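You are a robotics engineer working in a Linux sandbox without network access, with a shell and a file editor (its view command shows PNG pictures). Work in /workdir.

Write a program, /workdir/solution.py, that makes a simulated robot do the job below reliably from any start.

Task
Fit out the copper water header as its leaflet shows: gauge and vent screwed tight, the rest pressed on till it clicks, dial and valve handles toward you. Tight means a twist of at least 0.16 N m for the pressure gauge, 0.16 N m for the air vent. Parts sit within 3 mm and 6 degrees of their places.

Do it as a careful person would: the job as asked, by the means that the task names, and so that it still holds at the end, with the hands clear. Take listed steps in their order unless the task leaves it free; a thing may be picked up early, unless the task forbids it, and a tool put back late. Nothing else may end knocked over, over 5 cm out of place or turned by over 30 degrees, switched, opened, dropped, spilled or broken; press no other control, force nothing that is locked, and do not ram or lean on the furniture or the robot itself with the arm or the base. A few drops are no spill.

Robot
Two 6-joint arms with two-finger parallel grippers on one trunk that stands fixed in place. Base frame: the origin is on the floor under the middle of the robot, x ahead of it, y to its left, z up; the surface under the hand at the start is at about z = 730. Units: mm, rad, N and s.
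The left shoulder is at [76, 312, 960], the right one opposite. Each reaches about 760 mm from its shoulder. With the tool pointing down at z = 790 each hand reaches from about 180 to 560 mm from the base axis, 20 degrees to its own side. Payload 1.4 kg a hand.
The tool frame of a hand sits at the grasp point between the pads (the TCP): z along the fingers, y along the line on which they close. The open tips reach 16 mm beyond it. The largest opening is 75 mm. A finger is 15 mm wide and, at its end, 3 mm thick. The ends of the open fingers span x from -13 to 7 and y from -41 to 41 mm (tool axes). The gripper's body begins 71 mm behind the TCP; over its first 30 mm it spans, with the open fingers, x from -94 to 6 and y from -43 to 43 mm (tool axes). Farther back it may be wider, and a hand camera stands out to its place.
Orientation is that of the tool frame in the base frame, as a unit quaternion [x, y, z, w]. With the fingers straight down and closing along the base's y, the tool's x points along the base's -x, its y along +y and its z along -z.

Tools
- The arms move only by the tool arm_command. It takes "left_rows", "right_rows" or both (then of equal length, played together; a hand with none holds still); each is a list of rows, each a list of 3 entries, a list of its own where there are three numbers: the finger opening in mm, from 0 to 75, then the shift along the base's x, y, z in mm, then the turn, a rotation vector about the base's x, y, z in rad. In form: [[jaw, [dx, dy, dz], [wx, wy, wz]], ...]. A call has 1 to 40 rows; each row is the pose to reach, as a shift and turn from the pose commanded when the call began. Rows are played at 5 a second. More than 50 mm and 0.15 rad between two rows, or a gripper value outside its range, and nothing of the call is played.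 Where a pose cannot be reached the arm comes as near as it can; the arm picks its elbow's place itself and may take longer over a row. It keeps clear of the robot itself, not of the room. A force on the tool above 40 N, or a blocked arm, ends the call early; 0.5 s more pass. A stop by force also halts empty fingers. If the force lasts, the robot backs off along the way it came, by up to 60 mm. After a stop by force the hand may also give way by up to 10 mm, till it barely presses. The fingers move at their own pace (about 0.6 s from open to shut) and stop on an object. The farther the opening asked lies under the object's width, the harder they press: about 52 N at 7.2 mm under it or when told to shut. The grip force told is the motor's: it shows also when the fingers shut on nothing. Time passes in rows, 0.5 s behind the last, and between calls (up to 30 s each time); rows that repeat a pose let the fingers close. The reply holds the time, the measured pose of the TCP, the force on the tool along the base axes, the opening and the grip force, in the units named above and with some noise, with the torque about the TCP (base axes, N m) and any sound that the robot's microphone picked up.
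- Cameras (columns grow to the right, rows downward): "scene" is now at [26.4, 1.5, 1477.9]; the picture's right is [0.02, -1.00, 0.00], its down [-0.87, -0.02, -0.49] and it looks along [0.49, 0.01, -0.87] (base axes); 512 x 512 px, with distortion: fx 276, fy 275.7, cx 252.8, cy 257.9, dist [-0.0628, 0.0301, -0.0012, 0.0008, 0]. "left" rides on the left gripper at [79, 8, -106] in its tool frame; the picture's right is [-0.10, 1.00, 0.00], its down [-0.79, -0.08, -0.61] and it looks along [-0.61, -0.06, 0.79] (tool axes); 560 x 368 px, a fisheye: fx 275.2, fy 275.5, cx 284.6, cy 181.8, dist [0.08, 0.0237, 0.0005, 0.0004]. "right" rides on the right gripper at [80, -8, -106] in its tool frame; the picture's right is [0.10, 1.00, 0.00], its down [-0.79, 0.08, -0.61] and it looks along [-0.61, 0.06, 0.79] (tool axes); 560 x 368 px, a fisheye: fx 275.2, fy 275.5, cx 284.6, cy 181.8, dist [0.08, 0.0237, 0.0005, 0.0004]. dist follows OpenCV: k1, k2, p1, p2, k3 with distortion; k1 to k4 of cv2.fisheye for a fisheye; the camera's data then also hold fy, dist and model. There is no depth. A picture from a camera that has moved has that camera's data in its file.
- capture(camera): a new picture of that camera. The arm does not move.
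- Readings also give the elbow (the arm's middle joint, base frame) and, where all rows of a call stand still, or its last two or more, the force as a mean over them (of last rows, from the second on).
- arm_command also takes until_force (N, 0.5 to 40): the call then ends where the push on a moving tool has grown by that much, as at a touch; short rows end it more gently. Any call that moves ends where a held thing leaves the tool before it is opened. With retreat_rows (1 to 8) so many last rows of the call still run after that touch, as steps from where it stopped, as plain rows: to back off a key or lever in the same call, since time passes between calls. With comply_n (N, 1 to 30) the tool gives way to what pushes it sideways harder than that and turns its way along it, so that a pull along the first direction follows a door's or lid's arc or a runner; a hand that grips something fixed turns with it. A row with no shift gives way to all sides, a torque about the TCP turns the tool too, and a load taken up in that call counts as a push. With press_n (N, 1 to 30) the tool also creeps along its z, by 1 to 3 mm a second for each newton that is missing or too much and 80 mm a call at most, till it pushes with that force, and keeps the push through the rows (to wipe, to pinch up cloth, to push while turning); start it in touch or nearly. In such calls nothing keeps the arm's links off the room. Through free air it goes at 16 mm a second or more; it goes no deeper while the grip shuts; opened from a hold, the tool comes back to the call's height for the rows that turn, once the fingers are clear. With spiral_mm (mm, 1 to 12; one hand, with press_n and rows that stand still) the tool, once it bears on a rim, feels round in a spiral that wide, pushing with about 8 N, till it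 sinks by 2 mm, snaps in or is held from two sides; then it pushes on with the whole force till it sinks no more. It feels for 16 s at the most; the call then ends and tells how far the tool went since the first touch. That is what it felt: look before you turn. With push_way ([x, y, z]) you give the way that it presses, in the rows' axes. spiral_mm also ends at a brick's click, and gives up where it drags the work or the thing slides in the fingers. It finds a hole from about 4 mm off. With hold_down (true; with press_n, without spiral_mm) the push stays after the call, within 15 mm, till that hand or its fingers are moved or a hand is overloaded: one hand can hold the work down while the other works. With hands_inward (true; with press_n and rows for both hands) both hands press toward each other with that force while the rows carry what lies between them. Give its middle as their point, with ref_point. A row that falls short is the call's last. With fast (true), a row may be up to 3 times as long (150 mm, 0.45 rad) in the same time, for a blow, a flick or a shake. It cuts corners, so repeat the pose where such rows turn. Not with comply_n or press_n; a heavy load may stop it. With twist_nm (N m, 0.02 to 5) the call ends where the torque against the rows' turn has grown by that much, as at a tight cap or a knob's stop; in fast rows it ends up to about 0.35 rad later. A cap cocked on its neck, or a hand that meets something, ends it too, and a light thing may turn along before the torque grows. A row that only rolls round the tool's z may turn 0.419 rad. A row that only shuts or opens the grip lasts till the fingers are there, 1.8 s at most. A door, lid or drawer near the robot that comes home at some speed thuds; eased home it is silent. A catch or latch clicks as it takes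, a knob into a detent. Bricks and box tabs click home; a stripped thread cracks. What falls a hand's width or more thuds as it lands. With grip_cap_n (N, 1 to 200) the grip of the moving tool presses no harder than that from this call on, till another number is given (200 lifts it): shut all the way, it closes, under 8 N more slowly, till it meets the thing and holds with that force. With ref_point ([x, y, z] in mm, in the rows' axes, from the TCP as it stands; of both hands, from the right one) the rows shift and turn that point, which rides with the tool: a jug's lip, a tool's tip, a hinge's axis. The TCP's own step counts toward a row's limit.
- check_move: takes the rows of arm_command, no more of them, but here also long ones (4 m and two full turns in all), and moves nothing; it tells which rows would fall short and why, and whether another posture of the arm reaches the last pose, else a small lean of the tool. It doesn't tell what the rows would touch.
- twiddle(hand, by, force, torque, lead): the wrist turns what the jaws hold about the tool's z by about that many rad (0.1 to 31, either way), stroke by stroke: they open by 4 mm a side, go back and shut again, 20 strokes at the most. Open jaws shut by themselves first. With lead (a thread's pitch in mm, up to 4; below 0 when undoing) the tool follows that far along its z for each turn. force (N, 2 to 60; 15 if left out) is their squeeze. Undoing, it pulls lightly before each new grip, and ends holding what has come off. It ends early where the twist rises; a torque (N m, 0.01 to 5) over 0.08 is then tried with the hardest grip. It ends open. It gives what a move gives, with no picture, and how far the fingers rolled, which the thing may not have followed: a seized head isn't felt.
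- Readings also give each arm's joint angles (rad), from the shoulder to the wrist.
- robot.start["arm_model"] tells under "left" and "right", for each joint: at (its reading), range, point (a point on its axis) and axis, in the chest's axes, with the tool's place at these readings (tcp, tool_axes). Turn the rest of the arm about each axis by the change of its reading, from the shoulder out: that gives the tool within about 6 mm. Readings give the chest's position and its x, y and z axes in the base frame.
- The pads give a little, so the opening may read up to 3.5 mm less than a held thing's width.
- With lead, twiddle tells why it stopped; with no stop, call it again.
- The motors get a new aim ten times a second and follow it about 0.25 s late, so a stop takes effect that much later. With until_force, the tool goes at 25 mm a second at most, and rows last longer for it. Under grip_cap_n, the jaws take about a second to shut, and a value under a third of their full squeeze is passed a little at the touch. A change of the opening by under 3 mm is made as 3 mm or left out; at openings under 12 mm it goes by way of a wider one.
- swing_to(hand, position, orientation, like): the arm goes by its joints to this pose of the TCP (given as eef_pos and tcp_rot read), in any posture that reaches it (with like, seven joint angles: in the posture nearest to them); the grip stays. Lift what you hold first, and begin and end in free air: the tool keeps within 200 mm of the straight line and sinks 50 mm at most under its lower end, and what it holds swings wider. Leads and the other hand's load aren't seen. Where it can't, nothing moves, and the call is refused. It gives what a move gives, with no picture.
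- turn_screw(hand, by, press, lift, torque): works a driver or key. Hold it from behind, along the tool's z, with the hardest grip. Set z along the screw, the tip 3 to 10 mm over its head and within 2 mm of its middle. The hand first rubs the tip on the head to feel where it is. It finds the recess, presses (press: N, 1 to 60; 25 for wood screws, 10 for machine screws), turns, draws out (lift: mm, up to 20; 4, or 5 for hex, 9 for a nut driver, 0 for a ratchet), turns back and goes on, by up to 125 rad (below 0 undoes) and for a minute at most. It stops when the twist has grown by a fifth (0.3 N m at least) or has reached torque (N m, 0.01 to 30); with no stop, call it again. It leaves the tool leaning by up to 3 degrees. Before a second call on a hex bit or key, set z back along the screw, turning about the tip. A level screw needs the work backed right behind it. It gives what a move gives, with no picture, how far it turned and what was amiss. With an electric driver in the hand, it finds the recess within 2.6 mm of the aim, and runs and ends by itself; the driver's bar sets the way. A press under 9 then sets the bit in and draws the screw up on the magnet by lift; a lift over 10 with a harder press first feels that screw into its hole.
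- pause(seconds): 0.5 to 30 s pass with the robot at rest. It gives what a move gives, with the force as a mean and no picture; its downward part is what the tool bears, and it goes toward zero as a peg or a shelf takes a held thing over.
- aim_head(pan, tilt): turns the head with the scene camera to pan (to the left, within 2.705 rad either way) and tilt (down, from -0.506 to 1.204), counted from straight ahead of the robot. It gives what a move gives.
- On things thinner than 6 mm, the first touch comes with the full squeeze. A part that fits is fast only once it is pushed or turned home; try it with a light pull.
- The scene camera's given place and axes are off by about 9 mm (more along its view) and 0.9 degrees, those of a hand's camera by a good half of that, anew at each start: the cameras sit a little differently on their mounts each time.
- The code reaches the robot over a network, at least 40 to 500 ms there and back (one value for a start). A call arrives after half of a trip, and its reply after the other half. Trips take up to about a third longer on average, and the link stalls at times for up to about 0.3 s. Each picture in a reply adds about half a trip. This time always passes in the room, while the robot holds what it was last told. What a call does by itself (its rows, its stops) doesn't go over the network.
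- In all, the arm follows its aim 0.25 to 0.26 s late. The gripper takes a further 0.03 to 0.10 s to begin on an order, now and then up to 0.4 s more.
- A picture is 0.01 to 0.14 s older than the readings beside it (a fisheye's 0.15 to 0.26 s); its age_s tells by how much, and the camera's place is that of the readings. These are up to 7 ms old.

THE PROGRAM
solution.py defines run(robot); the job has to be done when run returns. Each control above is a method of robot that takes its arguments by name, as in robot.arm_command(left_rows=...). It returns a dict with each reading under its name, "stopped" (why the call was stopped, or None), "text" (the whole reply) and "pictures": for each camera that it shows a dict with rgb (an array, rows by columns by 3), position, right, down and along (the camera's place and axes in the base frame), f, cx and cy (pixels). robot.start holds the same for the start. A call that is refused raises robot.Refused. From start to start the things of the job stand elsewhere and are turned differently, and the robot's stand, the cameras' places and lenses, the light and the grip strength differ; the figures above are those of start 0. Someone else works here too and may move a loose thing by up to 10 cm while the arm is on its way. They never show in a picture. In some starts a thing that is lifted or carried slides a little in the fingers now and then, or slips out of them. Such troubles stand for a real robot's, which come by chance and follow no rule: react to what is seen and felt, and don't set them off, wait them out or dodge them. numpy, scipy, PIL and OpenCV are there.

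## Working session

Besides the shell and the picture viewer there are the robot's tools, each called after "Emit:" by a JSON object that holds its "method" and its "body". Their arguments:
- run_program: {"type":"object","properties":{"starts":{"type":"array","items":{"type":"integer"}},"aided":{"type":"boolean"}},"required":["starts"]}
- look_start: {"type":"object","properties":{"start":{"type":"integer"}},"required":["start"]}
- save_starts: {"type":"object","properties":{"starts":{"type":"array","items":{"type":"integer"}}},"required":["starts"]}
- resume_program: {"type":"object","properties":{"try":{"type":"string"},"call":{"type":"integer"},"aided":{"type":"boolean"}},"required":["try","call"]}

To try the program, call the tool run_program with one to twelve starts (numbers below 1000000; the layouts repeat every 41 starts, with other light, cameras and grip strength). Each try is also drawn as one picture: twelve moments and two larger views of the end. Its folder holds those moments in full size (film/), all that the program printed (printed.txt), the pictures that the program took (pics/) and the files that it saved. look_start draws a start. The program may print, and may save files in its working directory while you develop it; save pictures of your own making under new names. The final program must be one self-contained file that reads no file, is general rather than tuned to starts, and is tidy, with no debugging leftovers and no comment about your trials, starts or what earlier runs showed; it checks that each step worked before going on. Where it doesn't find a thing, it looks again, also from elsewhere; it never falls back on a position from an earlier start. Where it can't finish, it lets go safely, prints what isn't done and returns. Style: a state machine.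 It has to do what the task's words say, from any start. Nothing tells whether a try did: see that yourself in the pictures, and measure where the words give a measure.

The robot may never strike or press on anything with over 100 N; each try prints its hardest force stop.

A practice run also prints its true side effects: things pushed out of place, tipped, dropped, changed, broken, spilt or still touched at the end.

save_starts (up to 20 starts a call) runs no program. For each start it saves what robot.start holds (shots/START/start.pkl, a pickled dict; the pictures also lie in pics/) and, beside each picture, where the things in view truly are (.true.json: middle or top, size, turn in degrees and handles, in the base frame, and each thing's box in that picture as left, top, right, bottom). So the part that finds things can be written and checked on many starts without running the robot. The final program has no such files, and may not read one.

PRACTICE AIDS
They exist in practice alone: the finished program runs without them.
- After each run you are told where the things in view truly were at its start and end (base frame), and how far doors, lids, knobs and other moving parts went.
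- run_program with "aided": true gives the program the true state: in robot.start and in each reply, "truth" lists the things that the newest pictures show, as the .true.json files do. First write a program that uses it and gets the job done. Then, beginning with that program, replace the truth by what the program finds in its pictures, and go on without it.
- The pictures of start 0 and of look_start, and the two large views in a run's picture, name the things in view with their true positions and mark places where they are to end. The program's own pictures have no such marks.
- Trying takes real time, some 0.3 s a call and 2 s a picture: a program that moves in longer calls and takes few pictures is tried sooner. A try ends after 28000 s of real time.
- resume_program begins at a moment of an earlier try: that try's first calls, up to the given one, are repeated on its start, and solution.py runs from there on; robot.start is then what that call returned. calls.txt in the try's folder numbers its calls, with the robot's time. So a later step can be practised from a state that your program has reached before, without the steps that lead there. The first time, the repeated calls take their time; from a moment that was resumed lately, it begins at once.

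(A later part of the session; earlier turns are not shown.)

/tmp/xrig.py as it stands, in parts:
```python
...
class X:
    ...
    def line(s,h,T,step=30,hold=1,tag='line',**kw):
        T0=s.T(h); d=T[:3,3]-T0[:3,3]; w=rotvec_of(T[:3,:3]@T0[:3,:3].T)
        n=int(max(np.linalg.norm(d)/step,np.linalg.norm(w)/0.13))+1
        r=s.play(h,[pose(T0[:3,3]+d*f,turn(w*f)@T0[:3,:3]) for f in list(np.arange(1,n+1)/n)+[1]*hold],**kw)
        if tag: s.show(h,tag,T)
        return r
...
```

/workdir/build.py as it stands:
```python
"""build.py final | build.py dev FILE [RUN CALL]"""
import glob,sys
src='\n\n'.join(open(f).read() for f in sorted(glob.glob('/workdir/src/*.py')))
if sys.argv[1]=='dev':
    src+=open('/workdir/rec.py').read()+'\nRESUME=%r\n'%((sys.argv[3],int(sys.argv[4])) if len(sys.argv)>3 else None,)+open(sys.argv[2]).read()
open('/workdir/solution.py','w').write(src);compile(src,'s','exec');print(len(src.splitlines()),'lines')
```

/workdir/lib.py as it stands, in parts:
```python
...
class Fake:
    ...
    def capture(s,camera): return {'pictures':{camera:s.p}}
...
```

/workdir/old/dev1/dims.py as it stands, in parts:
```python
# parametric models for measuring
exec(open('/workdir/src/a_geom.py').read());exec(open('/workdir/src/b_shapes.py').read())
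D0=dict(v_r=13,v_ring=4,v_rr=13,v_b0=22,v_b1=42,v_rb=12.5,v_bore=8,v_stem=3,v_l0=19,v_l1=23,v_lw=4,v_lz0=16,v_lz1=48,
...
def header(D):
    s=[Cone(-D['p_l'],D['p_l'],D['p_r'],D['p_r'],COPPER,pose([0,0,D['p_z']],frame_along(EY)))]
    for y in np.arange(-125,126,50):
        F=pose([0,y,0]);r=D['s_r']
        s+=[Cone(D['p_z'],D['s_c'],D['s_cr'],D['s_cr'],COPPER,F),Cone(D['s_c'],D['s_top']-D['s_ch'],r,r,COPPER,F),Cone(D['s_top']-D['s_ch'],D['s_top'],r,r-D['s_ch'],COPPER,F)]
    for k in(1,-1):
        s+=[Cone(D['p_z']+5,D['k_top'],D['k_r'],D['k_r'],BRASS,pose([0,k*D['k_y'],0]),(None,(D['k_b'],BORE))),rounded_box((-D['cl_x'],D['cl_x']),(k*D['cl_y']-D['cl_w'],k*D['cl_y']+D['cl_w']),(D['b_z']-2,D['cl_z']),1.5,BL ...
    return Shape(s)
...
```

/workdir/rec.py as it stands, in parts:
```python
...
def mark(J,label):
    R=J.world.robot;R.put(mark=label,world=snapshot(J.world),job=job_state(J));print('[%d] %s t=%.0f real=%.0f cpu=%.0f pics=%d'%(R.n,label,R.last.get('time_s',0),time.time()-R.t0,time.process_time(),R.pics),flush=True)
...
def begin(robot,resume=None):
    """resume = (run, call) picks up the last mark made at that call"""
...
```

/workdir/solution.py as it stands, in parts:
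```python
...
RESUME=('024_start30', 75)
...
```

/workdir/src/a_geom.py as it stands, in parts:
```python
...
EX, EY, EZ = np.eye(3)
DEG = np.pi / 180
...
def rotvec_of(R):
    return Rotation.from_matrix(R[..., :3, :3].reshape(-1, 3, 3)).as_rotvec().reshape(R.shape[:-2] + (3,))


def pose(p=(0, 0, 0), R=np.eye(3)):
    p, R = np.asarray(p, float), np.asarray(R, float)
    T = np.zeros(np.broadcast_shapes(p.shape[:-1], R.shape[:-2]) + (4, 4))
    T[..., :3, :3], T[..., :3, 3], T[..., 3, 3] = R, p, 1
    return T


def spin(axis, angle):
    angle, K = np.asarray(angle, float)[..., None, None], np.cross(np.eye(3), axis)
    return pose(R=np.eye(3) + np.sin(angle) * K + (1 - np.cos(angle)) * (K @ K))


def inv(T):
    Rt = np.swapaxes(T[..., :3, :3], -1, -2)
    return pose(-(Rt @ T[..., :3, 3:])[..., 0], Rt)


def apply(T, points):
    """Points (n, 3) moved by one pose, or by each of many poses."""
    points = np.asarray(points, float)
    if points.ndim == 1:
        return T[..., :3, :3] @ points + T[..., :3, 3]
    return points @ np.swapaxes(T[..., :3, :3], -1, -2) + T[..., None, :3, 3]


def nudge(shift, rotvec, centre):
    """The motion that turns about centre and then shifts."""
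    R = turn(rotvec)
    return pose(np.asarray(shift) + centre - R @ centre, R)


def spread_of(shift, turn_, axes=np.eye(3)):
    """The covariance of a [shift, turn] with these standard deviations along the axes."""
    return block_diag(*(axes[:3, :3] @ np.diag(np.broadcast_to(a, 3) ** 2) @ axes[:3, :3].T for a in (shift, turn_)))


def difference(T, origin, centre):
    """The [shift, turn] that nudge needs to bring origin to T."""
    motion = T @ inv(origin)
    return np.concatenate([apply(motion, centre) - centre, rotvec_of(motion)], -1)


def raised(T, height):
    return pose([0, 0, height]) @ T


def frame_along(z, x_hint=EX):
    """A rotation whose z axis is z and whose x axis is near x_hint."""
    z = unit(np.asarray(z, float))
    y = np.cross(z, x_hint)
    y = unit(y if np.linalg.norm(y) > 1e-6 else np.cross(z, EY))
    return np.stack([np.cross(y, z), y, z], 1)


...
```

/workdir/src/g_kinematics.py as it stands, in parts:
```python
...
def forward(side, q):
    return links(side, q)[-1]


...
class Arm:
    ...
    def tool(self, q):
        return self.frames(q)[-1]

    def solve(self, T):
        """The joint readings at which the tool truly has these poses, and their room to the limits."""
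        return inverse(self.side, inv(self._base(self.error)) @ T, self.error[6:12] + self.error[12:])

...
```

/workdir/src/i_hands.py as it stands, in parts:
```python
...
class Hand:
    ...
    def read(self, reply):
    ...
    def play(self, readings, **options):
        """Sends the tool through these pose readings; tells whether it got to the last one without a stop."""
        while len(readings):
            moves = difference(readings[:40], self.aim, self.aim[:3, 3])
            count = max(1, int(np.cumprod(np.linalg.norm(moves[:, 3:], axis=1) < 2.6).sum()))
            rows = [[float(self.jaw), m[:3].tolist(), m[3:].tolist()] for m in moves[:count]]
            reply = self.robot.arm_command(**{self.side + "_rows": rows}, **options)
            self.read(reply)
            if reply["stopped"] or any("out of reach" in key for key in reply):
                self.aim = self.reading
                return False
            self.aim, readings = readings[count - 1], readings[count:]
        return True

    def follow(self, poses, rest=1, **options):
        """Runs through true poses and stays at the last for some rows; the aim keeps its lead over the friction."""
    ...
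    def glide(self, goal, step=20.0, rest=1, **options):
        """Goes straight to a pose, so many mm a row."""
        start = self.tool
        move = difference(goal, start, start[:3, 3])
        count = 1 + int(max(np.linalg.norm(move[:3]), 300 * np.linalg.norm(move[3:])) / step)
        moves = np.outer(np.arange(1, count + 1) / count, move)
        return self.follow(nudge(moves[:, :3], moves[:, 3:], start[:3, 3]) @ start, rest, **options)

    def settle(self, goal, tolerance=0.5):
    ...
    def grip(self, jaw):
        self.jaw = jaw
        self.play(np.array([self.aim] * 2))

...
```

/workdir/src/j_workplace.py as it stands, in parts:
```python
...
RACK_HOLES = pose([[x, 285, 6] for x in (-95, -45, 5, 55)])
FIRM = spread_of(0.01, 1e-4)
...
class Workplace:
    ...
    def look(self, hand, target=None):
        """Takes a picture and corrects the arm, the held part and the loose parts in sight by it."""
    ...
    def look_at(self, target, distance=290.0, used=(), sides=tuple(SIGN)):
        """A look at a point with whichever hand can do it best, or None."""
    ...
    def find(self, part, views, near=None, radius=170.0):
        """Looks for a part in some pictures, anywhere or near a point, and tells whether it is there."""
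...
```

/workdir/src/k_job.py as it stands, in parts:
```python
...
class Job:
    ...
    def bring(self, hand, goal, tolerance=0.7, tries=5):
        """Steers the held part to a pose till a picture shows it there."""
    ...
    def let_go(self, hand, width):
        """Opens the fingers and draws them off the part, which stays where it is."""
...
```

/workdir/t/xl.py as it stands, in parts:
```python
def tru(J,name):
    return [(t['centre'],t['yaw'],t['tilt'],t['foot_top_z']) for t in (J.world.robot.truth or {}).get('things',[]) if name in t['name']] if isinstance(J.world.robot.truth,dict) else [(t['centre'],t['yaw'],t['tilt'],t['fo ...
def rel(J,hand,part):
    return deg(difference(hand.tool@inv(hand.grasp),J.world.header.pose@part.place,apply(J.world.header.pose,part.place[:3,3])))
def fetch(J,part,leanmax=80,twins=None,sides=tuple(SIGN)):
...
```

```bash
cd /workdir; cat > t/x4.py <<'E'
exec(open('/workdir/t/xl.py').read())
def run(robot):
    J=begin(robot,RESUME);W=J.world;part=W.parts[1];hand=W.hands['left'];c=apply(W.header.pose,[0,190,0]);T0=hand.tool;T0[:2,3]=c[:2];T0[:3,:3]=frame_along(-EZ,T0[:3,0]);a=0;z=.5
    for stroke in range(11):
        while a<90:
            k=a+np.arange(1,4)*7.5;zz=z+np.arange(1,4)*7.5*1.5/360;a=k[-1];z=zz[-1]
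            ok=hand.play(forward('left',hand.arm.solve(T0@pose(np.outer(zz,EZ))@spin(EZ,k*DEG))[0][[0,1,2,2]]),twist_nm=1.0)
            hot=hand.moment[2]>.12
            if a>=90 or hot or not ok:
                W.robot.capture(camera='left')
                print(stroke,a,ok,'z %.1f'%hand.tool[2,3],hand.force,hand.moment,hand.sounds,'lag %.1f'%(rotvec_of(hand.aim@inv(hand.reading))[2]/DEG),tru(J,'gauge'))
            if not ok or hand.sounds or hand.moment[2]>.3: mark(J,'stopped');return
        hand.grip(66);hand.play(forward('left',hand.arm.solve(T0@pose([0,0,z])@spin(EZ,np.r_[70:-91:-20,-90]*DEG))[0]));hand.grip(0);a=-90;mark(J,'stroke')
E
./py build.py dev t/x4.py 025_start30 84
```

```text
2170 lines
```

Emit:
{"method": "resume_program", "body": {"try": "025_start30", "call": 84, "aided": true}}

```text
start 30: the program ran to its end; ended at 316 s after 107 calls; force stops 0; side effects: wm gauge is still touched; picture: runs/026_start30/film.png
truly, at the start (base frame, mm): red valve middle [294.0, 123.0, 741.0], turned -156.0 degrees; red pipe middle [415.0, 215.0, 781.0], turned 90.0 degrees; blue valve middle [522.0, -61.0, 741.0], turned 4.0 degrees; blue pipe middle [315.0, 215.0, 781.0], turned 90.0 degrees; white valve middle [511.0, -193.0, 741.0], turned -126.0 degrees; white pipe middle [365.0, 215.0, 781.0], turned 90.0 degrees; orange valve middle [305.0, -81.0, 741.0], turned 72.0 degrees; orange pipe middle [465.0, 215.0, 781.0], turned 90.0 degrees; stop cap middle [501.0, 38.0, 745.0], turned 157.0 degrees; stop cap middle [303.0, -293.0, 745.0], turned -104.0 degrees; pressure gauge middle [274.0, -171.0, 741.0], turned -58.0 degrees; air vent middle [327.0, -231.0, 746.0], turned 177.0 degrees; thumb nut middle [305.0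, 335.0, 737.0], turned 90.0 degrees; thumb nut middle [375.0, 335.0, 737.0], turned 90.0 degrees; red crank middle [485.0, 328.0, 745.0], turned -90.0 degrees
truly, at the end (base frame, mm): red valve middle [294.0, 123.0, 741.0], turned -156.0 degrees; red pipe middle [415.0, 215.0, 781.0], turned 90.0 degrees; blue valve middle [522.0, -61.0, 741.0], turned 4.0 degrees; blue pipe middle [315.0, 215.0, 781.0], turned 90.0 degrees; white valve middle [511.0, -193.0, 741.0], turned -126.0 degrees; white pipe middle [365.0, 215.0, 781.0], turned 90.0 degrees; orange valve middle [305.0, -81.0, 741.0], turned 72.0 degrees; orange pipe middle [465.0, 215.0, 781.0], turned 90.0 degrees; stop cap middle [501.0, 38.0, 745.0], turned 157.0 degrees; stop cap middle [303.0, -293.0, 745.0], turned -104.0 degrees; pressure gauge middle [410.0, 120.0, 823.0], turned -21.0 degrees; air vent middle [327.0, -231.0, 746.0], turned 177.0 degrees; thumb nut middle [375.0, 335.0, 737.0], turned 90.0 degrees; red crank middle [485.0, 328.0, 745.0], turned -90.0 degrees; thumb nut middle [305.0, 335.0, 737.0], turned 90.0 degrees; leaflet middle [705.0, 2.0, 863.0], turned -88.0 degrees
0 90.0 True z 847.8 [ 4.2 -1.2  2.4] [0.09 0.33 0.09] [] lag 0.2 [([410.0, 120.0, 828.0], -112.0, 0, [790.0, 865.0])]
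[93] stroke t=182 real=18 cpu=5 pics=1
1 90.0 True z 845.5 [ 1.4 -0.7 -0.9] [0.05 0.24 0.07] [] lag -0.4 [([410.0, 120.0, 827.0], 69.0, 0, [790.0, 865.0])]
[106] stroke t=200 real=34 cpu=5 pics=2
2 90.0 True z 845.5 [ 4.9 -1.8  1.2] [0.12 0.56 0.03] [] lag 0.1 [([410.0, 120.0, 826.0], -112.0, 0, [789.0, 864.0])]
[119] stroke t=218 real=49 cpu=6 pics=3
3 90.0 True z 844.8 [ 4.8 -1.5  3. ] [0.   0.58 0.05] [] lag -0.0 [([410.0, 120.0, 826.0], 68.0, 0, [788.0, 863.0])]
[132] stroke t=236 real=64 cpu=6 pics=4
4 90.0 True z 844.1 [ 5.8 -1.6  2.2] [0.13 0.67 0.06] [] lag 0.2 [([410.0, 120.0, 825.0], -112.0, 0, [788.0, 863.0])]
[145] stroke t=254 real=80 cpu=6 pics=5
5 90.0 True z 843.3 [ 4.2 -0.7  1.4] [-0.28  0.34  0.08] [] lag -0.1 [([410.0, 120.0, 824.0], 69.0, 0, [787.0, 862.0])]
[158] stroke t=272 real=97 cpu=6 pics=6
6 90.0 True z 842.5 [ 4.3 -2.4  0.8] [0.17 0.31 0.06] [] lag 0.0 [([410.0, 120.0, 824.0], -112.0, 0, [786.0, 861.0])]
[171] stroke t=290 real=113 cpu=6 pics=7
7 90.0 True z 841.2 [ 5.4 -0.5  2.7] [-0.19  0.51  0.04] [] lag 0.1 [([410.0, 120.0, 823.0], 68.0, 0, [785.0, 860.0])]
[184] stroke t=308 real=130 cpu=6 pics=8
8 0.0 True z 841.2 [-4.   3.3 -0.5] [-0.31 -0.24  0.28] [] lag -1.7 [([410.0, 120.0, 823.0], -19.0, 0, [785.0, 860.0])]
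8 22.5 False z 841.1 [ 2.3  0.  -0.9] [-0.07  0.17  0.23] [] lag 0.0 [([410.0, 120.0, 823.0], -21.0, 0, [785.0, 860.0])]
[191] stopped t=316 real=139 cpu=6 pics=10
```

```bash
cd /workdir
cat > t/x4.py <<'E'
exec(open('/workdir/t/xl.py').read())
def run(robot):
    J=begin(robot,RESUME);W=J.world;part=W.parts[4]
    for p,h in zip(W.parts[8:],(3,1,0,2)): p.pose=W.header.pose@RACK_HOLES[h];p.spread=spread_of(1.5,1.5*DEG)
    W.find(part,[W.look_at(part.centre,250)],part.centre);print(part.name,part.quality)
    hand,goal=fetch(J,part,80)
    mark(J,'over');J.goal=goal
    J.bring(hand,raised(goal,25));print(tru(J,'orange valve'),rel(J,hand,part));mark(J,'brought')
    ok=hand.glide(raised(hand.tool,-22),3,until_force=8);print(ok,hand.force);W.look(hand);print(tru(J,'orange valve'),rel(J,hand,part));mark(J,'down')
    for i in range(8):
        hand.play(np.array([raised(hand.aim,-2.5)]*2));W.robot.capture(camera=hand.side);print(hand.force,hand.sounds,rel(J,hand,part),tru(J,'orange valve'))
        if hand.sounds: break
    mark(J,'pressed')
E
./py build.py dev t/x4.py 015_start30 25
```

```text
2170 lines
```

Emit:
{"method": "resume_program", "body": {"try": "015_start30", "call": 25, "aided": true}}

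```text
start 30: the program ran to its end; ended at 223 s after 102 calls; force stops 0; side effects: wm orange valve is still touched; picture: runs/027_start30/film.png
truly, at the start (base frame, mm): red valve middle [294.0, 123.0, 741.0], turned -156.0 degrees; red pipe middle [415.0, 215.0, 781.0], turned 90.0 degrees; blue valve middle [522.0, -61.0, 741.0], turned 4.0 degrees; blue pipe middle [315.0, 215.0, 781.0], turned 90.0 degrees; white valve middle [511.0, -193.0, 741.0], turned -126.0 degrees; white pipe middle [365.0, 215.0, 781.0], turned 90.0 degrees; orange valve middle [305.0, -81.0, 741.0], turned 72.0 degrees; orange pipe middle [465.0, 215.0, 781.0], turned 90.0 degrees; stop cap middle [501.0, 38.0, 745.0], turned 157.0 degrees; stop cap middle [303.0, -293.0, 745.0], turned -104.0 degrees; pressure gauge middle [274.0, -171.0, 741.0], turned -58.0 degrees; air vent middle [327.0, -231.0, 746.0], turned 177.0 degrees; thumb nut middle [305.0, 335.0, 737.0], turned 90.0 degrees; thumb nut middle [375.0, 335.0, 737.0], turned 90.0 degrees; red crank middle [485.0, 328.0, 745.0], turned -90.0 degrees
truly, at the end (base frame, mm): red valve middle [294.0, 123.0, 741.0], turned -156.0 degrees; red pipe middle [415.0, 215.0, 781.0], turned 90.0 degrees; blue valve middle [522.0, -61.0, 741.0], turned 4.0 degrees; blue pipe middle [315.0, 215.0, 781.0], turned 90.0 degrees; white valve middle [511.0, -193.0, 741.0], turned -126.0 degrees; white pipe middle [365.0, 215.0, 781.0], turned 90.0 degrees; orange valve middle [405.0, -145.0, 827.0], turned -91.0 degrees; orange pipe middle [465.0, 215.0, 781.0], turned 90.0 degrees; stop cap middle [501.0, 38.0, 745.0], turned 157.0 degrees; stop cap middle [303.0, -293.0, 745.0], turned -104.0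 degrees; pressure gauge middle [274.0, -171.0, 741.0], turned -58.0 degrees; air vent middle [230.0, -229.0, 746.0], turned -92.0 degrees; leaflet middle [705.0, 2.0, 863.0], turned -88.0 degrees; clear cover middle [270.0, 508.0, 746.0], turned -90.0 degrees
26 True (array([236.68, -60.17, 730.  ]), array([0., 0., 1.]))
  approach (np.float64(0.6133674999819184), np.int64(213)) [-6.26 18.07 40.23 -0.94 -0.56 -0.17]
  approach (np.float64(0.3206561516438475), np.int64(190)) [-2.03  5.5  12.97  0.99  0.08  0.69]
  width 24.9 [-0.9  1.   0.1]
held [ 0.2  -0.61  0.2  -0.07 -0.03 -0.03] 0.13646102133722682 [([314.0, -91.0, 772.0], -156.0, 89, [753.0, 791.0])]
 down [-1.6  0.9  1. ]
 put (np.float64(0.4133513811189549), np.int64(196)) [-1.61 -0.22  0.51 -2.27  3.02  0.68] [([232.0, -74.0, 762.0], 20.0, 0, [730.0, 794.0])]
plan orange valve 0.9821669001441014 right 1200 7.500000000866753 26 True False
  approach (np.float64(0.18635958720992182), np.int64(244)) [ 1.27 -2.84 45.1  -0.64  0.19  0.39]
  approach (np.float64(0.13118750641653315), np.int64(252)) [-1.51 -2.87 11.42 -0.29  1.21  1.57]
  width 25.2 [-1.3 -1.5  1.4]
held [-0.1  -0.11  0.04 -0.23  0.16 -0.08] 0.16722788772665534 [([232.0, -74.0, 797.0], 20.0, 1, [765.0, 829.0])]
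[85] over t=184 real=109 cpu=31 pics=15
  bring [-0.07 -0.71 -0.31 -0.14  0.07 -0.24] 0.25
  bring [-0.64 -0.83 -0.64 -0.08  0.12 -0.34] 0.24
  bring [-1.02 -0.18 -0.57  0.01  0.45 -0.22] 0.24
  bring [ 0.14 -0.75  0.41 -0.09 -0.13  0.02] 0.25
  bring [ 0.31 -0.43  0.17 -0.33  0.34 -0.01] 0.24
[([405.0, -145.0, 849.0], -91.0, 1, [816.0, 881.0])] [ 0.31 -0.43 25.17 -0.33  0.34 -0.01]
[109] brought t=209 real=134 cpu=34 pics=20
False [-3.5 -1.9 -4.8]
[([405.0, -144.0, 834.0], -91.0, 1, [801.0, 866.0])] [-0.51  0.29 10.56 -0.11  0.34  0.01]
[111] down t=212 real=137 cpu=35 pics=21
[1.  0.4 3.1] [] [-0.36  0.14  9.88 -0.16  0.42  0.04] [([405.0, -144.0, 834.0], -91.0, 1, [801.0, 866.0])]
[0.6 0.9 4.9] [] [-0.22 -0.1   8.18 -0.17  0.4  -0.04] [([405.0, -144.0, 833.0], -91.0, 1, [800.0, 865.0])]
[-0.9 -0.2  5.6] [] [-0.38  0.1   5.99 -0.22  0.49  0.09] [([405.0, -144.0, 830.0], -91.0, 1, [798.0, 863.0])]
[ 0.5 -0.7  8.1] [] [-0.45  0.83  5.49 -0.23  0.47  0.22] [([405.0, -144.0, 830.0], -91.0, 1, [797.0, 862.0])]
[ 1.2  0.5 11.1] [] [-0.53  0.4   4.19 -0.19  0.35  0.12] [([405.0, -144.0, 829.0], -91.0, 1, [797.0, 861.0])]
[ 0.1 -0.4 14.7] [] [-0.81  0.68  2.8  -0.24  0.45  0.25] [([405.0, -144.0, 828.0], -91.0, 1, [796.0, 861.0])]
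[ 1.5 -0.5 16.6] [] [-0.8   0.44  2.4  -0.2   0.34  0.14] [([405.0, -144.0, 828.0], -91.0, 1, [795.0, 860.0])]
[-0.2 -1.9 19.9] [] [-0.98  1.14  1.39 -0.2   0.33  0.26] [([405.0, -145.0, 827.0], -91.0, 1, [795.0, 860.0])]
[127] pressed t=222 real=151 cpu=35 pics=29
```

```bash
cd /workdir; cat > t/x4.py <<'E'
exec(open('/workdir/t/xl.py').read())
def run(robot):
    J=begin(robot,RESUME);W=J.world;part=W.parts[4];hand=W.hands['right']
    for i in range(12):
        ok=hand.play(np.array([raised(hand.aim,-2.5)]*2));W.robot.capture(camera=hand.side);print(ok,hand.force,hand.sounds,rel(J,hand,part),tru(J,'orange valve'))
        if hand.sounds or not ok: break
    mark(J,'pressed')
    hand.play(np.array([raised(hand.reading,0)]*2));W.look(hand);print(hand.force,rel(J,hand,part),tru(J,'orange valve'))
    mark(J,'relaxed');c=apply(W.header.pose,[0,-75,0])
    for a in (5,10,15,0):
        ok=hand.play(np.array([nudge([0,0,0],[0,0,a*DEG],c)@hand.reading]*3),twist_nm=.6);W.robot.capture(camera=hand.side);print(a,ok,hand.moment,hand.sounds,rel(J,hand,part),tru(J,'orange valve'))
E
./py build.py dev t/x4.py 027_start30 127; ./py lv.py 027 4 .75 26-110; grep -n "plan\|^[a-z]* valve" runs/027*/printed.txt
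```

```text
2168 lines
1:orange valve 0.6910404480424004
2:plan orange valve 5.809712197630108 right 457 90.0 26 True (array([ 339.02, -109.3 ,  743.  ]), array([-0.38,  0.92,  0.  ]))
9:plan orange valve 3.976425743554178 left 755 45.00000000011042 26 True (array([236.68, -60.17, 730.  ]), array([0., 0., 1.]))
16:plan orange valve 0.9821669001441014 right 1200 7.500000000866753 26 True False
```

Emit:
{"method": "resume_program", "body": {"try": "027_start30", "call": 127, "aided": true}}

```text
start 30: the program crashed; ended at 237 s after 11 calls; force stops 0; side effects: wm orange valve is still touched; picture: runs/028_start30/film.png
truly, at the start (base frame, mm): red valve middle [294.0, 123.0, 741.0], turned -156.0 degrees; red pipe middle [415.0, 215.0, 781.0], turned 90.0 degrees; blue valve middle [522.0, -61.0, 741.0], turned 4.0 degrees; blue pipe middle [315.0, 215.0, 781.0], turned 90.0 degrees; white valve middle [511.0, -193.0, 741.0], turned -126.0 degrees; white pipe middle [365.0, 215.0, 781.0], turned 90.0 degrees; orange valve middle [305.0, -81.0, 741.0], turned 72.0 degrees; orange pipe middle [465.0, 215.0, 781.0], turned 90.0 degrees; stop cap middle [501.0, 38.0, 745.0], turned 157.0 degrees; stop cap middle [303.0, -293.0, 745.0], turned -104.0 degrees; pressure gauge middle [274.0, -171.0, 741.0], turned -58.0 degrees; air vent middle [327.0, -231.0, 746.0], turned 177.0 degrees; thumb nut middle [305.0, 335.0, 737.0], turned 90.0 degrees; thumb nut middle [375.0, 335.0, 737.0], turned 90.0 degrees; red crank middle [485.0, 328.0, 745.0], turned -90.0 degrees
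truly, at the end (base frame, mm): red valve middle [294.0, 123.0, 741.0], turned -156.0 degrees; red pipe middle [415.0, 215.0, 781.0], turned 90.0 degrees; blue valve middle [522.0, -61.0, 741.0], turned 4.0 degrees; blue pipe middle [315.0, 215.0, 781.0], turned 90.0 degrees; white valve middle [511.0, -193.0, 741.0], turned -126.0 degrees; white pipe middle [365.0, 215.0, 781.0], turned 90.0 degrees; orange valve middle [405.0, -146.0, 822.0], turned -78.0 degrees; orange pipe middle [465.0, 215.0, 781.0], turned 90.0 degrees; stop cap middle [501.0, 38.0, 745.0], turned 157.0 degrees; stop cap middle [303.0, -293.0, 745.0], turned -104.0 degrees; pressure gauge middle [274.0, -171.0, 741.0], turned -58.0 degrees; air vent middle [230.0, -229.0, 746.0], turned -92.0 degrees; leaflet middle [705.0, 2.0, 863.0], turned -88.0 degrees; clear cover middle [270.0, 508.0, 746.0], turned -90.0 degrees
True [ 0.4 -0.4 16.4] [] [-0.84  0.64 -2.13 -0.11  0.38  0.27] [([405.0, -145.0, 824.0], -91.0, 1, [791.0, 856.0])]
True [ 1.4 -1.3 19.1] ['snap'] [-0.89  0.67 -3.73 -0.09  0.32  0.28] [([405.0, -145.0, 822.0], -91.0, 1, [790.0, 854.0])]
[131] pressed t=232 real=17 cpu=7 pics=2
[-0.4 -0.9  1.2] [-0.25  0.22 -1.47  0.05  0.32 -0.01] [([405.0, -145.0, 822.0], -91.0, 1, [790.0, 854.0])]
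[133] relaxed t=233 real=20 cpu=8 pics=3
5 True [ 0.05  0.02 -0.13] ['snap'] [-0.07  0.57 -0.8   0.15  0.33  3.85] [([405.0, -145.0, 822.0], -87.0, 1, [790.0, 855.0])]
10 True [ 0.    0.07 -0.13] ['snap'] [ 0.21 -0.17 -0.68  0.23  0.72 12.86] [([405.0, -146.0, 822.0], -78.0, 0, [790.0, 855.0])]
Traceback (most recent call last):
  File "solution.py", line 2168, in run
    ok=hand.play(np.array([nudge([0,0,0],[0,0,a*DEG],c)@hand.reading]*3),twist_nm=.6);W.robot.capture(camera=hand.side);print(a,ok,hand.moment,hand.sounds,rel(J,hand,part),tru(J,'orange valve'))
  File "solution.py", line 1152, in play
    reply = self.robot.arm_command(**{self.side + "_rows": rows}, **options)
  File "solution.py", line 2131, in call
    r=getattr(s.r,name)(**k);s.n+=1;d=dict(r);d.pop('arm_model',None)
Refused: row 1 steps farther than a row can; nothing moved
```

View /workdir/v/a.png

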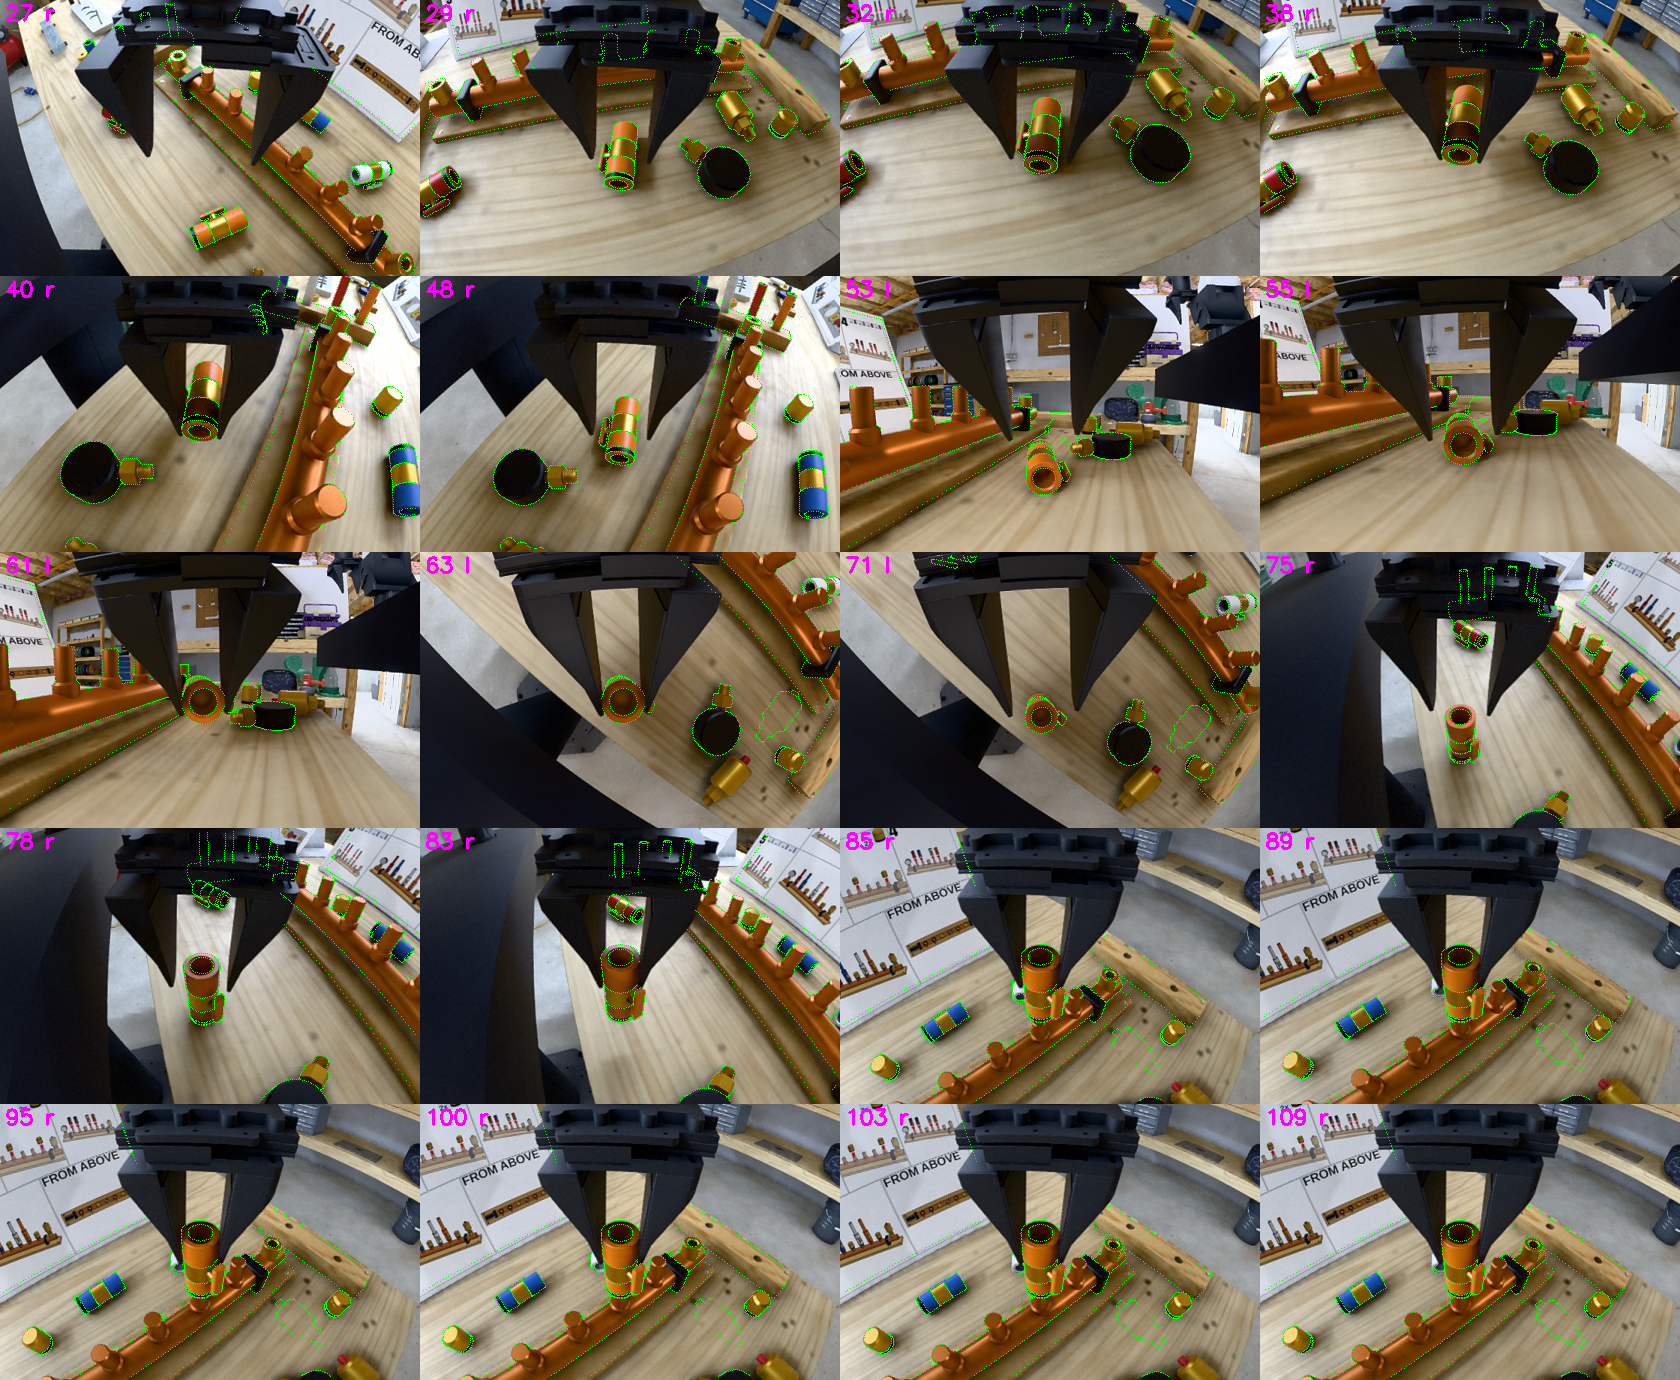

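```bash
cd /workdir
cat > t/x4.py <<'E'
exec(open('/workdir/t/xl.py').read())
def run(robot):
    J=begin(robot,RESUME);W=J.world;hand=W.hands['right'];J.let_go(hand,26);v=W.parts[4];v.fitted=True;v.pose=W.header.pose@v.place;v.spread=FIRM;part=W.parts[8]
    W.parts[0].pose=None;W.look_at(part.centre,250);print(part.pose,tru(J,'orange pipe'))
    hand,goal=fetch(J,part,80)
    mark(J,'over');J.goal=goal
    J.bring(hand,raised(goal,25));print(tru(J,'orange pipe'),rel(J,hand,part));mark(J,'brought')
    ok=hand.glide(raised(hand.tool,-22),3,until_force=8);print(ok,hand.force);W.look(hand);print(tru(J,'orange pipe'),rel(J,hand,part));mark(J,'down')
    for i in range(18):
        ok=hand.play(np.array([raised(hand.aim,-2.5)]*2));W.robot.capture(camera=hand.side);print(hand.force,hand.sounds,rel(J,hand,part),tru(J,'orange pipe'))
        if hand.sounds or not ok: break
    mark(J,'pressed')
E
./py build.py dev t/x4.py 028_start30 133
```

```text
2169 lines
```

Emit:
{"method": "resume_program", "body": {"try": "028_start30", "call": 133, "aided": true}}

```text
start 30: the program ran to its end; ended at 308 s after 64 calls; force stops 0; side effects: wm orange pipe is still touched; picture: runs/029_start30/film.png
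truly, at the start (base frame, mm): red valve middle [294.0, 123.0, 741.0], turned -156.0 degrees; red pipe middle [415.0, 215.0, 781.0], turned 90.0 degrees; blue valve middle [522.0, -61.0, 741.0], turned 4.0 degrees; blue pipe middle [315.0, 215.0, 781.0], turned 90.0 degrees; white valve middle [511.0, -193.0, 741.0], turned -126.0 degrees; white pipe middle [365.0, 215.0, 781.0], turned 90.0 degrees; orange valve middle [305.0, -81.0, 741.0], turned 72.0 degrees; orange pipe middle [465.0, 215.0, 781.0], turned 90.0 degrees; stop cap middle [501.0, 38.0, 745.0], turned 157.0 degrees; stop cap middle [303.0, -293.0, 745.0], turned -104.0 degrees; pressure gauge middle [274.0, -171.0, 741.0], turned -58.0 degrees; air vent middle [327.0, -231.0, 746.0], turned 177.0 degrees; thumb nut middle [305.0, 335.0, 737.0], turned 90.0 degrees; thumb nut middle [375.0, 335.0, 737.0], turned 90.0 degrees; red crank middle [485.0, 328.0, 745.0], turned -90.0 degrees
truly, at the end (base frame, mm): red valve middle [294.0, 123.0, 741.0], turned -156.0 degrees; blue valve middle [522.0, -61.0, 741.0], turned 4.0 degrees; white valve middle [511.0, -193.0, 741.0], turned -126.0 degrees; orange valve middle [405.0, -145.0, 822.0], turned -91.0 degrees; orange pipe middle [410.0, -145.0, 877.0], turned 124.0 degrees; stop cap middle [501.0, 38.0, 745.0], turned 157.0 degrees; stop cap middle [303.0, -293.0, 745.0], turned -104.0 degrees; pressure gauge middle [274.0, -171.0, 741.0], turned -58.0 degrees; air vent middle [230.0, -229.0, 746.0], turned -92.0 degrees; leaflet middle [705.0, 2.0, 863.0], turned -88.0 degrees
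4.78    0.11    0.2  -146.27]
[159] brought t=282 real=50 cpu=12 pics=7
False [ 0.1 -0.2 -0.1]
[([408.0, -143.0, 902.0], 124.0, 0, [857.0, 947.0])] [  -0.99    1.32   22.73   -0.12    0.52 -146.24]
[161] down t=284 real=53 cpu=13 pics=8
[-1.1  1.4  0.7] [] [   0.27    1.54   21.82   -0.13    0.55 -146.1 ] [([408.0, -143.0, 902.0], 124.0, 0, [857.0, 947.0])]
[ 0.1 -0.2  1.1] [] [   0.6     1.61   20.23   -0.04    0.37 -146.08] [([409.0, -143.0, 900.0], 124.0, 0, [855.0, 945.0])]
[-1.8  1.2 -0.9] [] [   0.98    0.7    17.51    0.05    0.2  -146.18] [([409.0, -143.0, 897.0], 124.0, 0, [852.0, 942.0])]
[ 1.7 -0.6  1.2] [] [   1.05    0.05   14.68    0.03    0.   -146.08] [([409.0, -144.0, 895.0], 124.0, 0, [850.0, 940.0])]
[ 0.1 -0.8  1.3] [] [   1.31    0.2    13.04    0.08   -0.08 -146.07] [([409.0, -144.0, 893.0], 124.0, 0, [848.0, 938.0])]
[-1.7  2.9  0.1] [] [   1.14   -0.1     9.8    -0.04    0.18 -146.06] [([409.0, -144.0, 890.0], 124.0, 0, [844.0, 935.0])]
[-0.2 -1.2  1.4] [] [   1.87    0.07    7.84    0.      0.1  -146.06] [([409.0, -144.0, 888.0], 124.0, 0, [842.0, 933.0])]
[-0.1 -0.1  0.2] [] [   1.21   -0.25    6.46    0.      0.09 -146.05] [([409.0, -144.0, 886.0], 124.0, 0, [841.0, 931.0])]
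[ 0.  -0.3  0.9] [] [   1.33   -0.08    3.36   -0.02    0.15 -146.05] [([409.0, -144.0, 883.0], 124.0, 0, [838.0, 928.0])]
[ 0.8 -0.9  0.3] [] [   1.95    0.16    0.63    0.11   -0.13 -146.05] [([409.0, -144.0, 880.0], 124.0, 0, [835.0, 925.0])]
[-6.1  3.5 -0.2] [] [   2.13   -0.38   -1.55    0.14   -0.2  -146.05] [([410.0, -144.0, 878.0], 124.0, 0, [833.0, 923.0])]
[-0.4 -0.4  4.4] [] [   2.33   -0.58   -1.71    0.2    -0.35 -146.05] [([410.0, -145.0, 878.0], 124.0, 1, [833.0, 923.0])]
[ 1.  -1.1  7.8] [] [   2.39   -1.02   -2.59    0.23   -0.42 -146.05] [([410.0, -145.0, 878.0], 124.0, 1, [833.0, 923.0])]
[ 0.1  0.3 10.5] [] [   2.44   -0.97   -2.98    0.26   -0.49 -146.04] [([410.0, -145.0, 878.0], 124.0, 1, [833.0, 923.0])]
[-1.5  1.5 14.3] [] [   2.86   -0.96   -3.97    0.27   -0.49 -146.04] [([410.0, -145.0, 878.0], 124.0, 1, [833.0, 923.0])]
[-1.7  3.8 16. ] [] [   2.55   -1.2    -4.26    0.48   -0.99 -146.04] [([410.0, -145.0, 878.0], 124.0, 1, [833.0, 923.0])]
[-3.5  3.9 17.4] [] [   2.97   -0.69   -5.05    0.48   -0.99 -146.04] [([410.0, -145.0, 878.0], 124.0, 1, [833.0, 923.0])]
[-3.1  4.5 17.4] ['snap'] [   2.73   -1.99   -6.      0.6    -1.27 -146.04] [([410.0, -145.0, 877.0], 124.0, 0, [832.0, 922.0])]
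[197] pressed t=308 real=93 cpu=14 pics=26
```

```bash
cd /workdir
head -24 runs/029*/printed.txt; ./py lv.py 029 4 .75 134-165
```

```text
[[  1.    -0.    -0.   469.9 ]
 [  0.     1.    -0.01 226.28]
 [  0.     0.01   1.   735.95]
 [  0.     0.     0.     1.  ]] [([465.0, 215.0, 781.0], 90.0, 0, [736.0, 826.0])]
plan orange pipe 1.0982841133801629 left 5 37.50000000012168 15.5 True False
  approach (np.float64(0.8157675612312955), np.int64(125)) [-3.09 12.97 45.81  0.93 -0.1  -0.05]
  approach (np.float64(0.5366064380107978), np.int64(133)) [ 1.62  6.24 11.14 -0.02 -0.12 -0.08]
  width 15.0 [ 0.2 -0.5  0.2]
held [ 0.1  -0.12 -0.01 -0.06  0.06  0.05] 0.7631578947368421 [([463.0, 216.0, 816.0], 90.0, 0, [771.0, 861.0])]
[153] over t=276 real=43 cpu=12 pics=6
  bring [ 0.02  0.13 -0.22  0.16 -0.05 -0.02] 0.67
[([409.0, -144.0, 905.0], 124.0, 0, [860.0, 950.0])] [   0.02    0.13   24.78    0.11    0.2  -146.27]
[159] brought t=282 real=50 cpu=12 pics=7
False [ 0.1 -0.2 -0.1]
[([408.0, -143.0, 902.0], 124.0, 0, [857.0, 947.0])] [  -0.99    1.32   22.73   -0.12    0.52 -146.24]
[161] down t=284 real=53 cpu=13 pics=8
[-1.1  1.4  0.7] [] [   0.27    1.54   21.82   -0.13    0.55 -146.1 ] [([408.0, -143.0, 902.0], 124.0, 0, [857.0, 947.0])]
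[ 0.1 -0.2  1.1] [] [   0.6     1.61   20.23   -0.04    0.37 -146.08] [([409.0, -143.0, 900.0], 124.0, 0, [855.0, 945.0])]
[-1.8  1.2 -0.9] [] [   0.98    0.7    17.51    0.05    0.2  -146.18] [([409.0, -143.0, 897.0], 124.0, 0, [852.0, 942.0])]
[ 1.7 -0.6  1.2] [] [   1.05    0.05   14.68    0.03    0.   -146.08] [([409.0, -144.0, 895.0], 124.0, 0, [850.0, 940.0])]
[ 0.1 -0.8  1.3] [] [   1.31    0.2    13.04    0.08   -0.08 -146.07] [([409.0, -144.0, 893.0], 124.0, 0, [848.0, 938.0])]
[-1.7  2.9  0.1] [] [   1.14   -0.1     9.8    -0.04    0.18 -146.06] [([409.0, -144.0, 890.0], 124.0, 0, [844.0, 935.0])]
[-0.2 -1.2  1.4] [] [   1.87    0.07    7.84    0.      0.1  -146.06] [([409.0, -144.0, 888.0], 124.0, 0, [842.0, 933.0])]
[-0.1 -0.1  0.2] [] [   1.21   -0.25    6.46    0.      0.09 -146.05] [([409.0, -144.0, 886.0], 124.0, 0, [841.0, 931.0])]Traceback (most recent call last):
  File "/workdir/lv.py", line 14, in <module>
    if h and h.part: scene=scene+[Thing(h.part.shape,v.pose@h.fingers.pose@inv(h.grasp))]
                                                     ~~~~~~^~~~~~~~~~~~~~~
ValueError: matmul: Input operand 0 does not have enough dimensions (has 0, gufunc core with signature (n?,k),(k,m?)->(n?,m?) requires 1)
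```

```bash
cd /workdir; cat > t/x4.py <<'E'
exec(open('/workdir/t/xl.py').read())
def run(robot):
    J=begin(robot,RESUME);W=J.world;part=W.parts[1];hand=W.hands['left'];c=apply(W.header.pose,[0,190,0]);T0=hand.tool;T0[:2,3]=c[:2];T0[:3,:3]=frame_along(-EZ,T0[:3,0]);a=-70;z=.5
    hand.play(forward('left',hand.arm.solve(T0@spin(EZ,np.r_[-10:-71:-10,-70]*DEG))[0]));W.robot.capture(camera='left');print(hand.moment,hand.sounds,tru(J,'gauge'))
    for stroke in range(11):
        k=np.arange(a+10,91,10);zz=z+(k-a)*1.5/360;z=zz[-1]
        ok=hand.play(forward('left',hand.arm.solve(T0@pose(np.outer(zz,EZ))@spin(EZ,k*DEG))[0][list(range(len(k)))+[-1]]),twist_nm=.4)
        if stroke in(0,1,7) or not ok:
            W.robot.capture(camera='left')
            print(stroke,ok,W.robot.last['stopped'],'z %.1f'%hand.tool[2,3],hand.force,hand.moment,hand.sounds,tru(J,'gauge'))
        if not ok or hand.sounds or hand.moment[2]>.3: mark(J,'stopped');print(W.robot.last['text']);return
        hand.grip(66);hand.play(forward('left',hand.arm.solve(T0@pose([0,0,z])@spin(EZ,np.r_[70:-91:-20,-90]*DEG))[0]));hand.grip(0);a=-90
E
./py build.py dev t/x4.py 025_start30 84
```

```text
2169 lines
```

Emit:
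{"method": "resume_program", "body": {"try": "025_start30", "call": 84, "aided": true}}

```text
start 30: the program crashed; ended at 171 s after 1 calls; force stops 0; side effects: wm gauge is still touched; picture: runs/030_start30/film.png
truly, at the start (base frame, mm): red valve middle [294.0, 123.0, 741.0], turned -156.0 degrees; red pipe middle [415.0, 215.0, 781.0], turned 90.0 degrees; blue valve middle [522.0, -61.0, 741.0], turned 4.0 degrees; blue pipe middle [315.0, 215.0, 781.0], turned 90.0 degrees; white valve middle [511.0, -193.0, 741.0], turned -126.0 degrees; white pipe middle [365.0, 215.0, 781.0], turned 90.0 degrees; orange valve middle [305.0, -81.0, 741.0], turned 72.0 degrees; orange pipe middle [465.0, 215.0, 781.0], turned 90.0 degrees; stop cap middle [501.0, 38.0, 745.0], turned 157.0 degrees; stop cap middle [303.0, -293.0, 745.0], turned -104.0 degrees; pressure gauge middle [274.0, -171.0, 741.0], turned -58.0 degrees; air vent middle [327.0, -231.0, 746.0], turned 177.0 degrees; thumb nut middle [305.0, 335.0, 737.0], turned 90.0 degrees; thumb nut middle [375.0, 335.0, 737.0], turned 90.0 degrees; red crank middle [485.0, 328.0, 745.0], turned -90.0 degrees
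truly, at the end (base frame, mm): red valve middle [294.0, 123.0, 741.0], turned -156.0 degrees; red pipe middle [415.0, 215.0, 781.0], turned 90.0 degrees; blue valve middle [522.0, -61.0, 741.0], turned 4.0 degrees; blue pipe middle [315.0, 215.0, 781.0], turned 90.0 degrees; white valve middle [511.0, -193.0, 741.0], turned -126.0 degrees; white pipe middle [365.0, 215.0, 781.0], turned 90.0 degrees; orange valve middle [305.0, -81.0, 741.0], turned 72.0 degrees; orange pipe middle [465.0, 215.0, 781.0], turned 90.0 degrees; stop cap middle [501.0, 38.0, 745.0], turned 157.0 degrees; stop cap middle [303.0, -293.0, 745.0], turned -104.0 degrees; pressure gauge middle [410.0, 120.0, 828.0], turned -22.0 degrees; air vent middle [327.0, -231.0, 746.0], turned 177.0 degrees; thumb nut middle [375.0, 335.0, 737.0], turned 90.0 degrees; red crank middle [485.0, 328.0, 745.0], turned -90.0 degrees; thumb nut middle [305.0, 335.0, 737.0], turned 90.0 degrees; leaflet middle [705.0, 2.0, 863.0], turned -88.0 degrees
Traceback (most recent call last):
  File "solution.py", line 2161, in run
    hand.play(forward('left',hand.arm.solve(T0@spin(EZ,np.r_[-10:-71:-10,-70]*DEG))[0]));W.robot.capture(camera='left');print(hand.moment,hand.sounds,tru(J,'gauge'))
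    ~~~~~~~~~^^^^^^^^^^^^^^^^^^^^^^^^^^^^^^^^^^^^^^^^^^^^^^^^^^^^^^^^^^^^^^^^^^^^^^^^^^^
  File "solution.py", line 1152, in play
    reply = self.robot.arm_command(**{self.side + "_rows": rows}, **options)
  File "solution.py", line 2131, in call
    r=getattr(s.r,name)(**k);s.n+=1;d=dict(r);d.pop('arm_model',None)
Refused: row 1 steps farther than a row can; nothing moved
```

```bash
cd /workdir; python3 - <<'E'
import re
s=open('src/i_hands.py').read()
s=s.replace('''        """Sends the tool through these pose readings; tells whether it got to the last one without a stop."""
        while len(readings):
''','''        """Sends the tool through these pose readings; tells whether it got to the last one without a stop."""
        readings = np.vstack([line(a, b, 46, 0.14) for a, b in zip([self.aim, *readings], readings)])
        while len(readings):
''')
s=s.replace('''        start = self.tool
        move = difference(goal, start, start[:3, 3])
        count = 1 + int(max(np.linalg.norm(move[:3]), 300 * np.linalg.norm(move[3:])) / step)
        moves = np.outer(np.arange(1, count + 1) / count, move)
        return self.follow(nudge(moves[:, :3], moves[:, 3:], start[:3, 3]) @ start, rest, **options)
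''','''        return self.follow(line(self.tool, goal, step, step / 300), rest, **options)
''')
open('src/i_hands.py','w').write(s)
s=open('src/a_geom.py').read()
s=s.replace('''def raised(T, height):''','''def line(start, goal, step, swing):
    """Poses from start (left out) straight to goal, at most step and swing apart."""
    move = difference(goal, start, start[:3, 3])
    count = 1 + int(max(np.linalg.norm(move[:3]) / step, np.linalg.norm(move[3:]) / swing))
    moves = np.outer(np.arange(1, count + 1) / count, move)
    return nudge(moves[:, :3], moves[:, 3:], start[:3, 3]) @ start


def raised(T, height):''')
open('src/a_geom.py','w').write(s)
E
./py build.py dev t/x4.py 025_start30 84
```

```text
2174 lines
```

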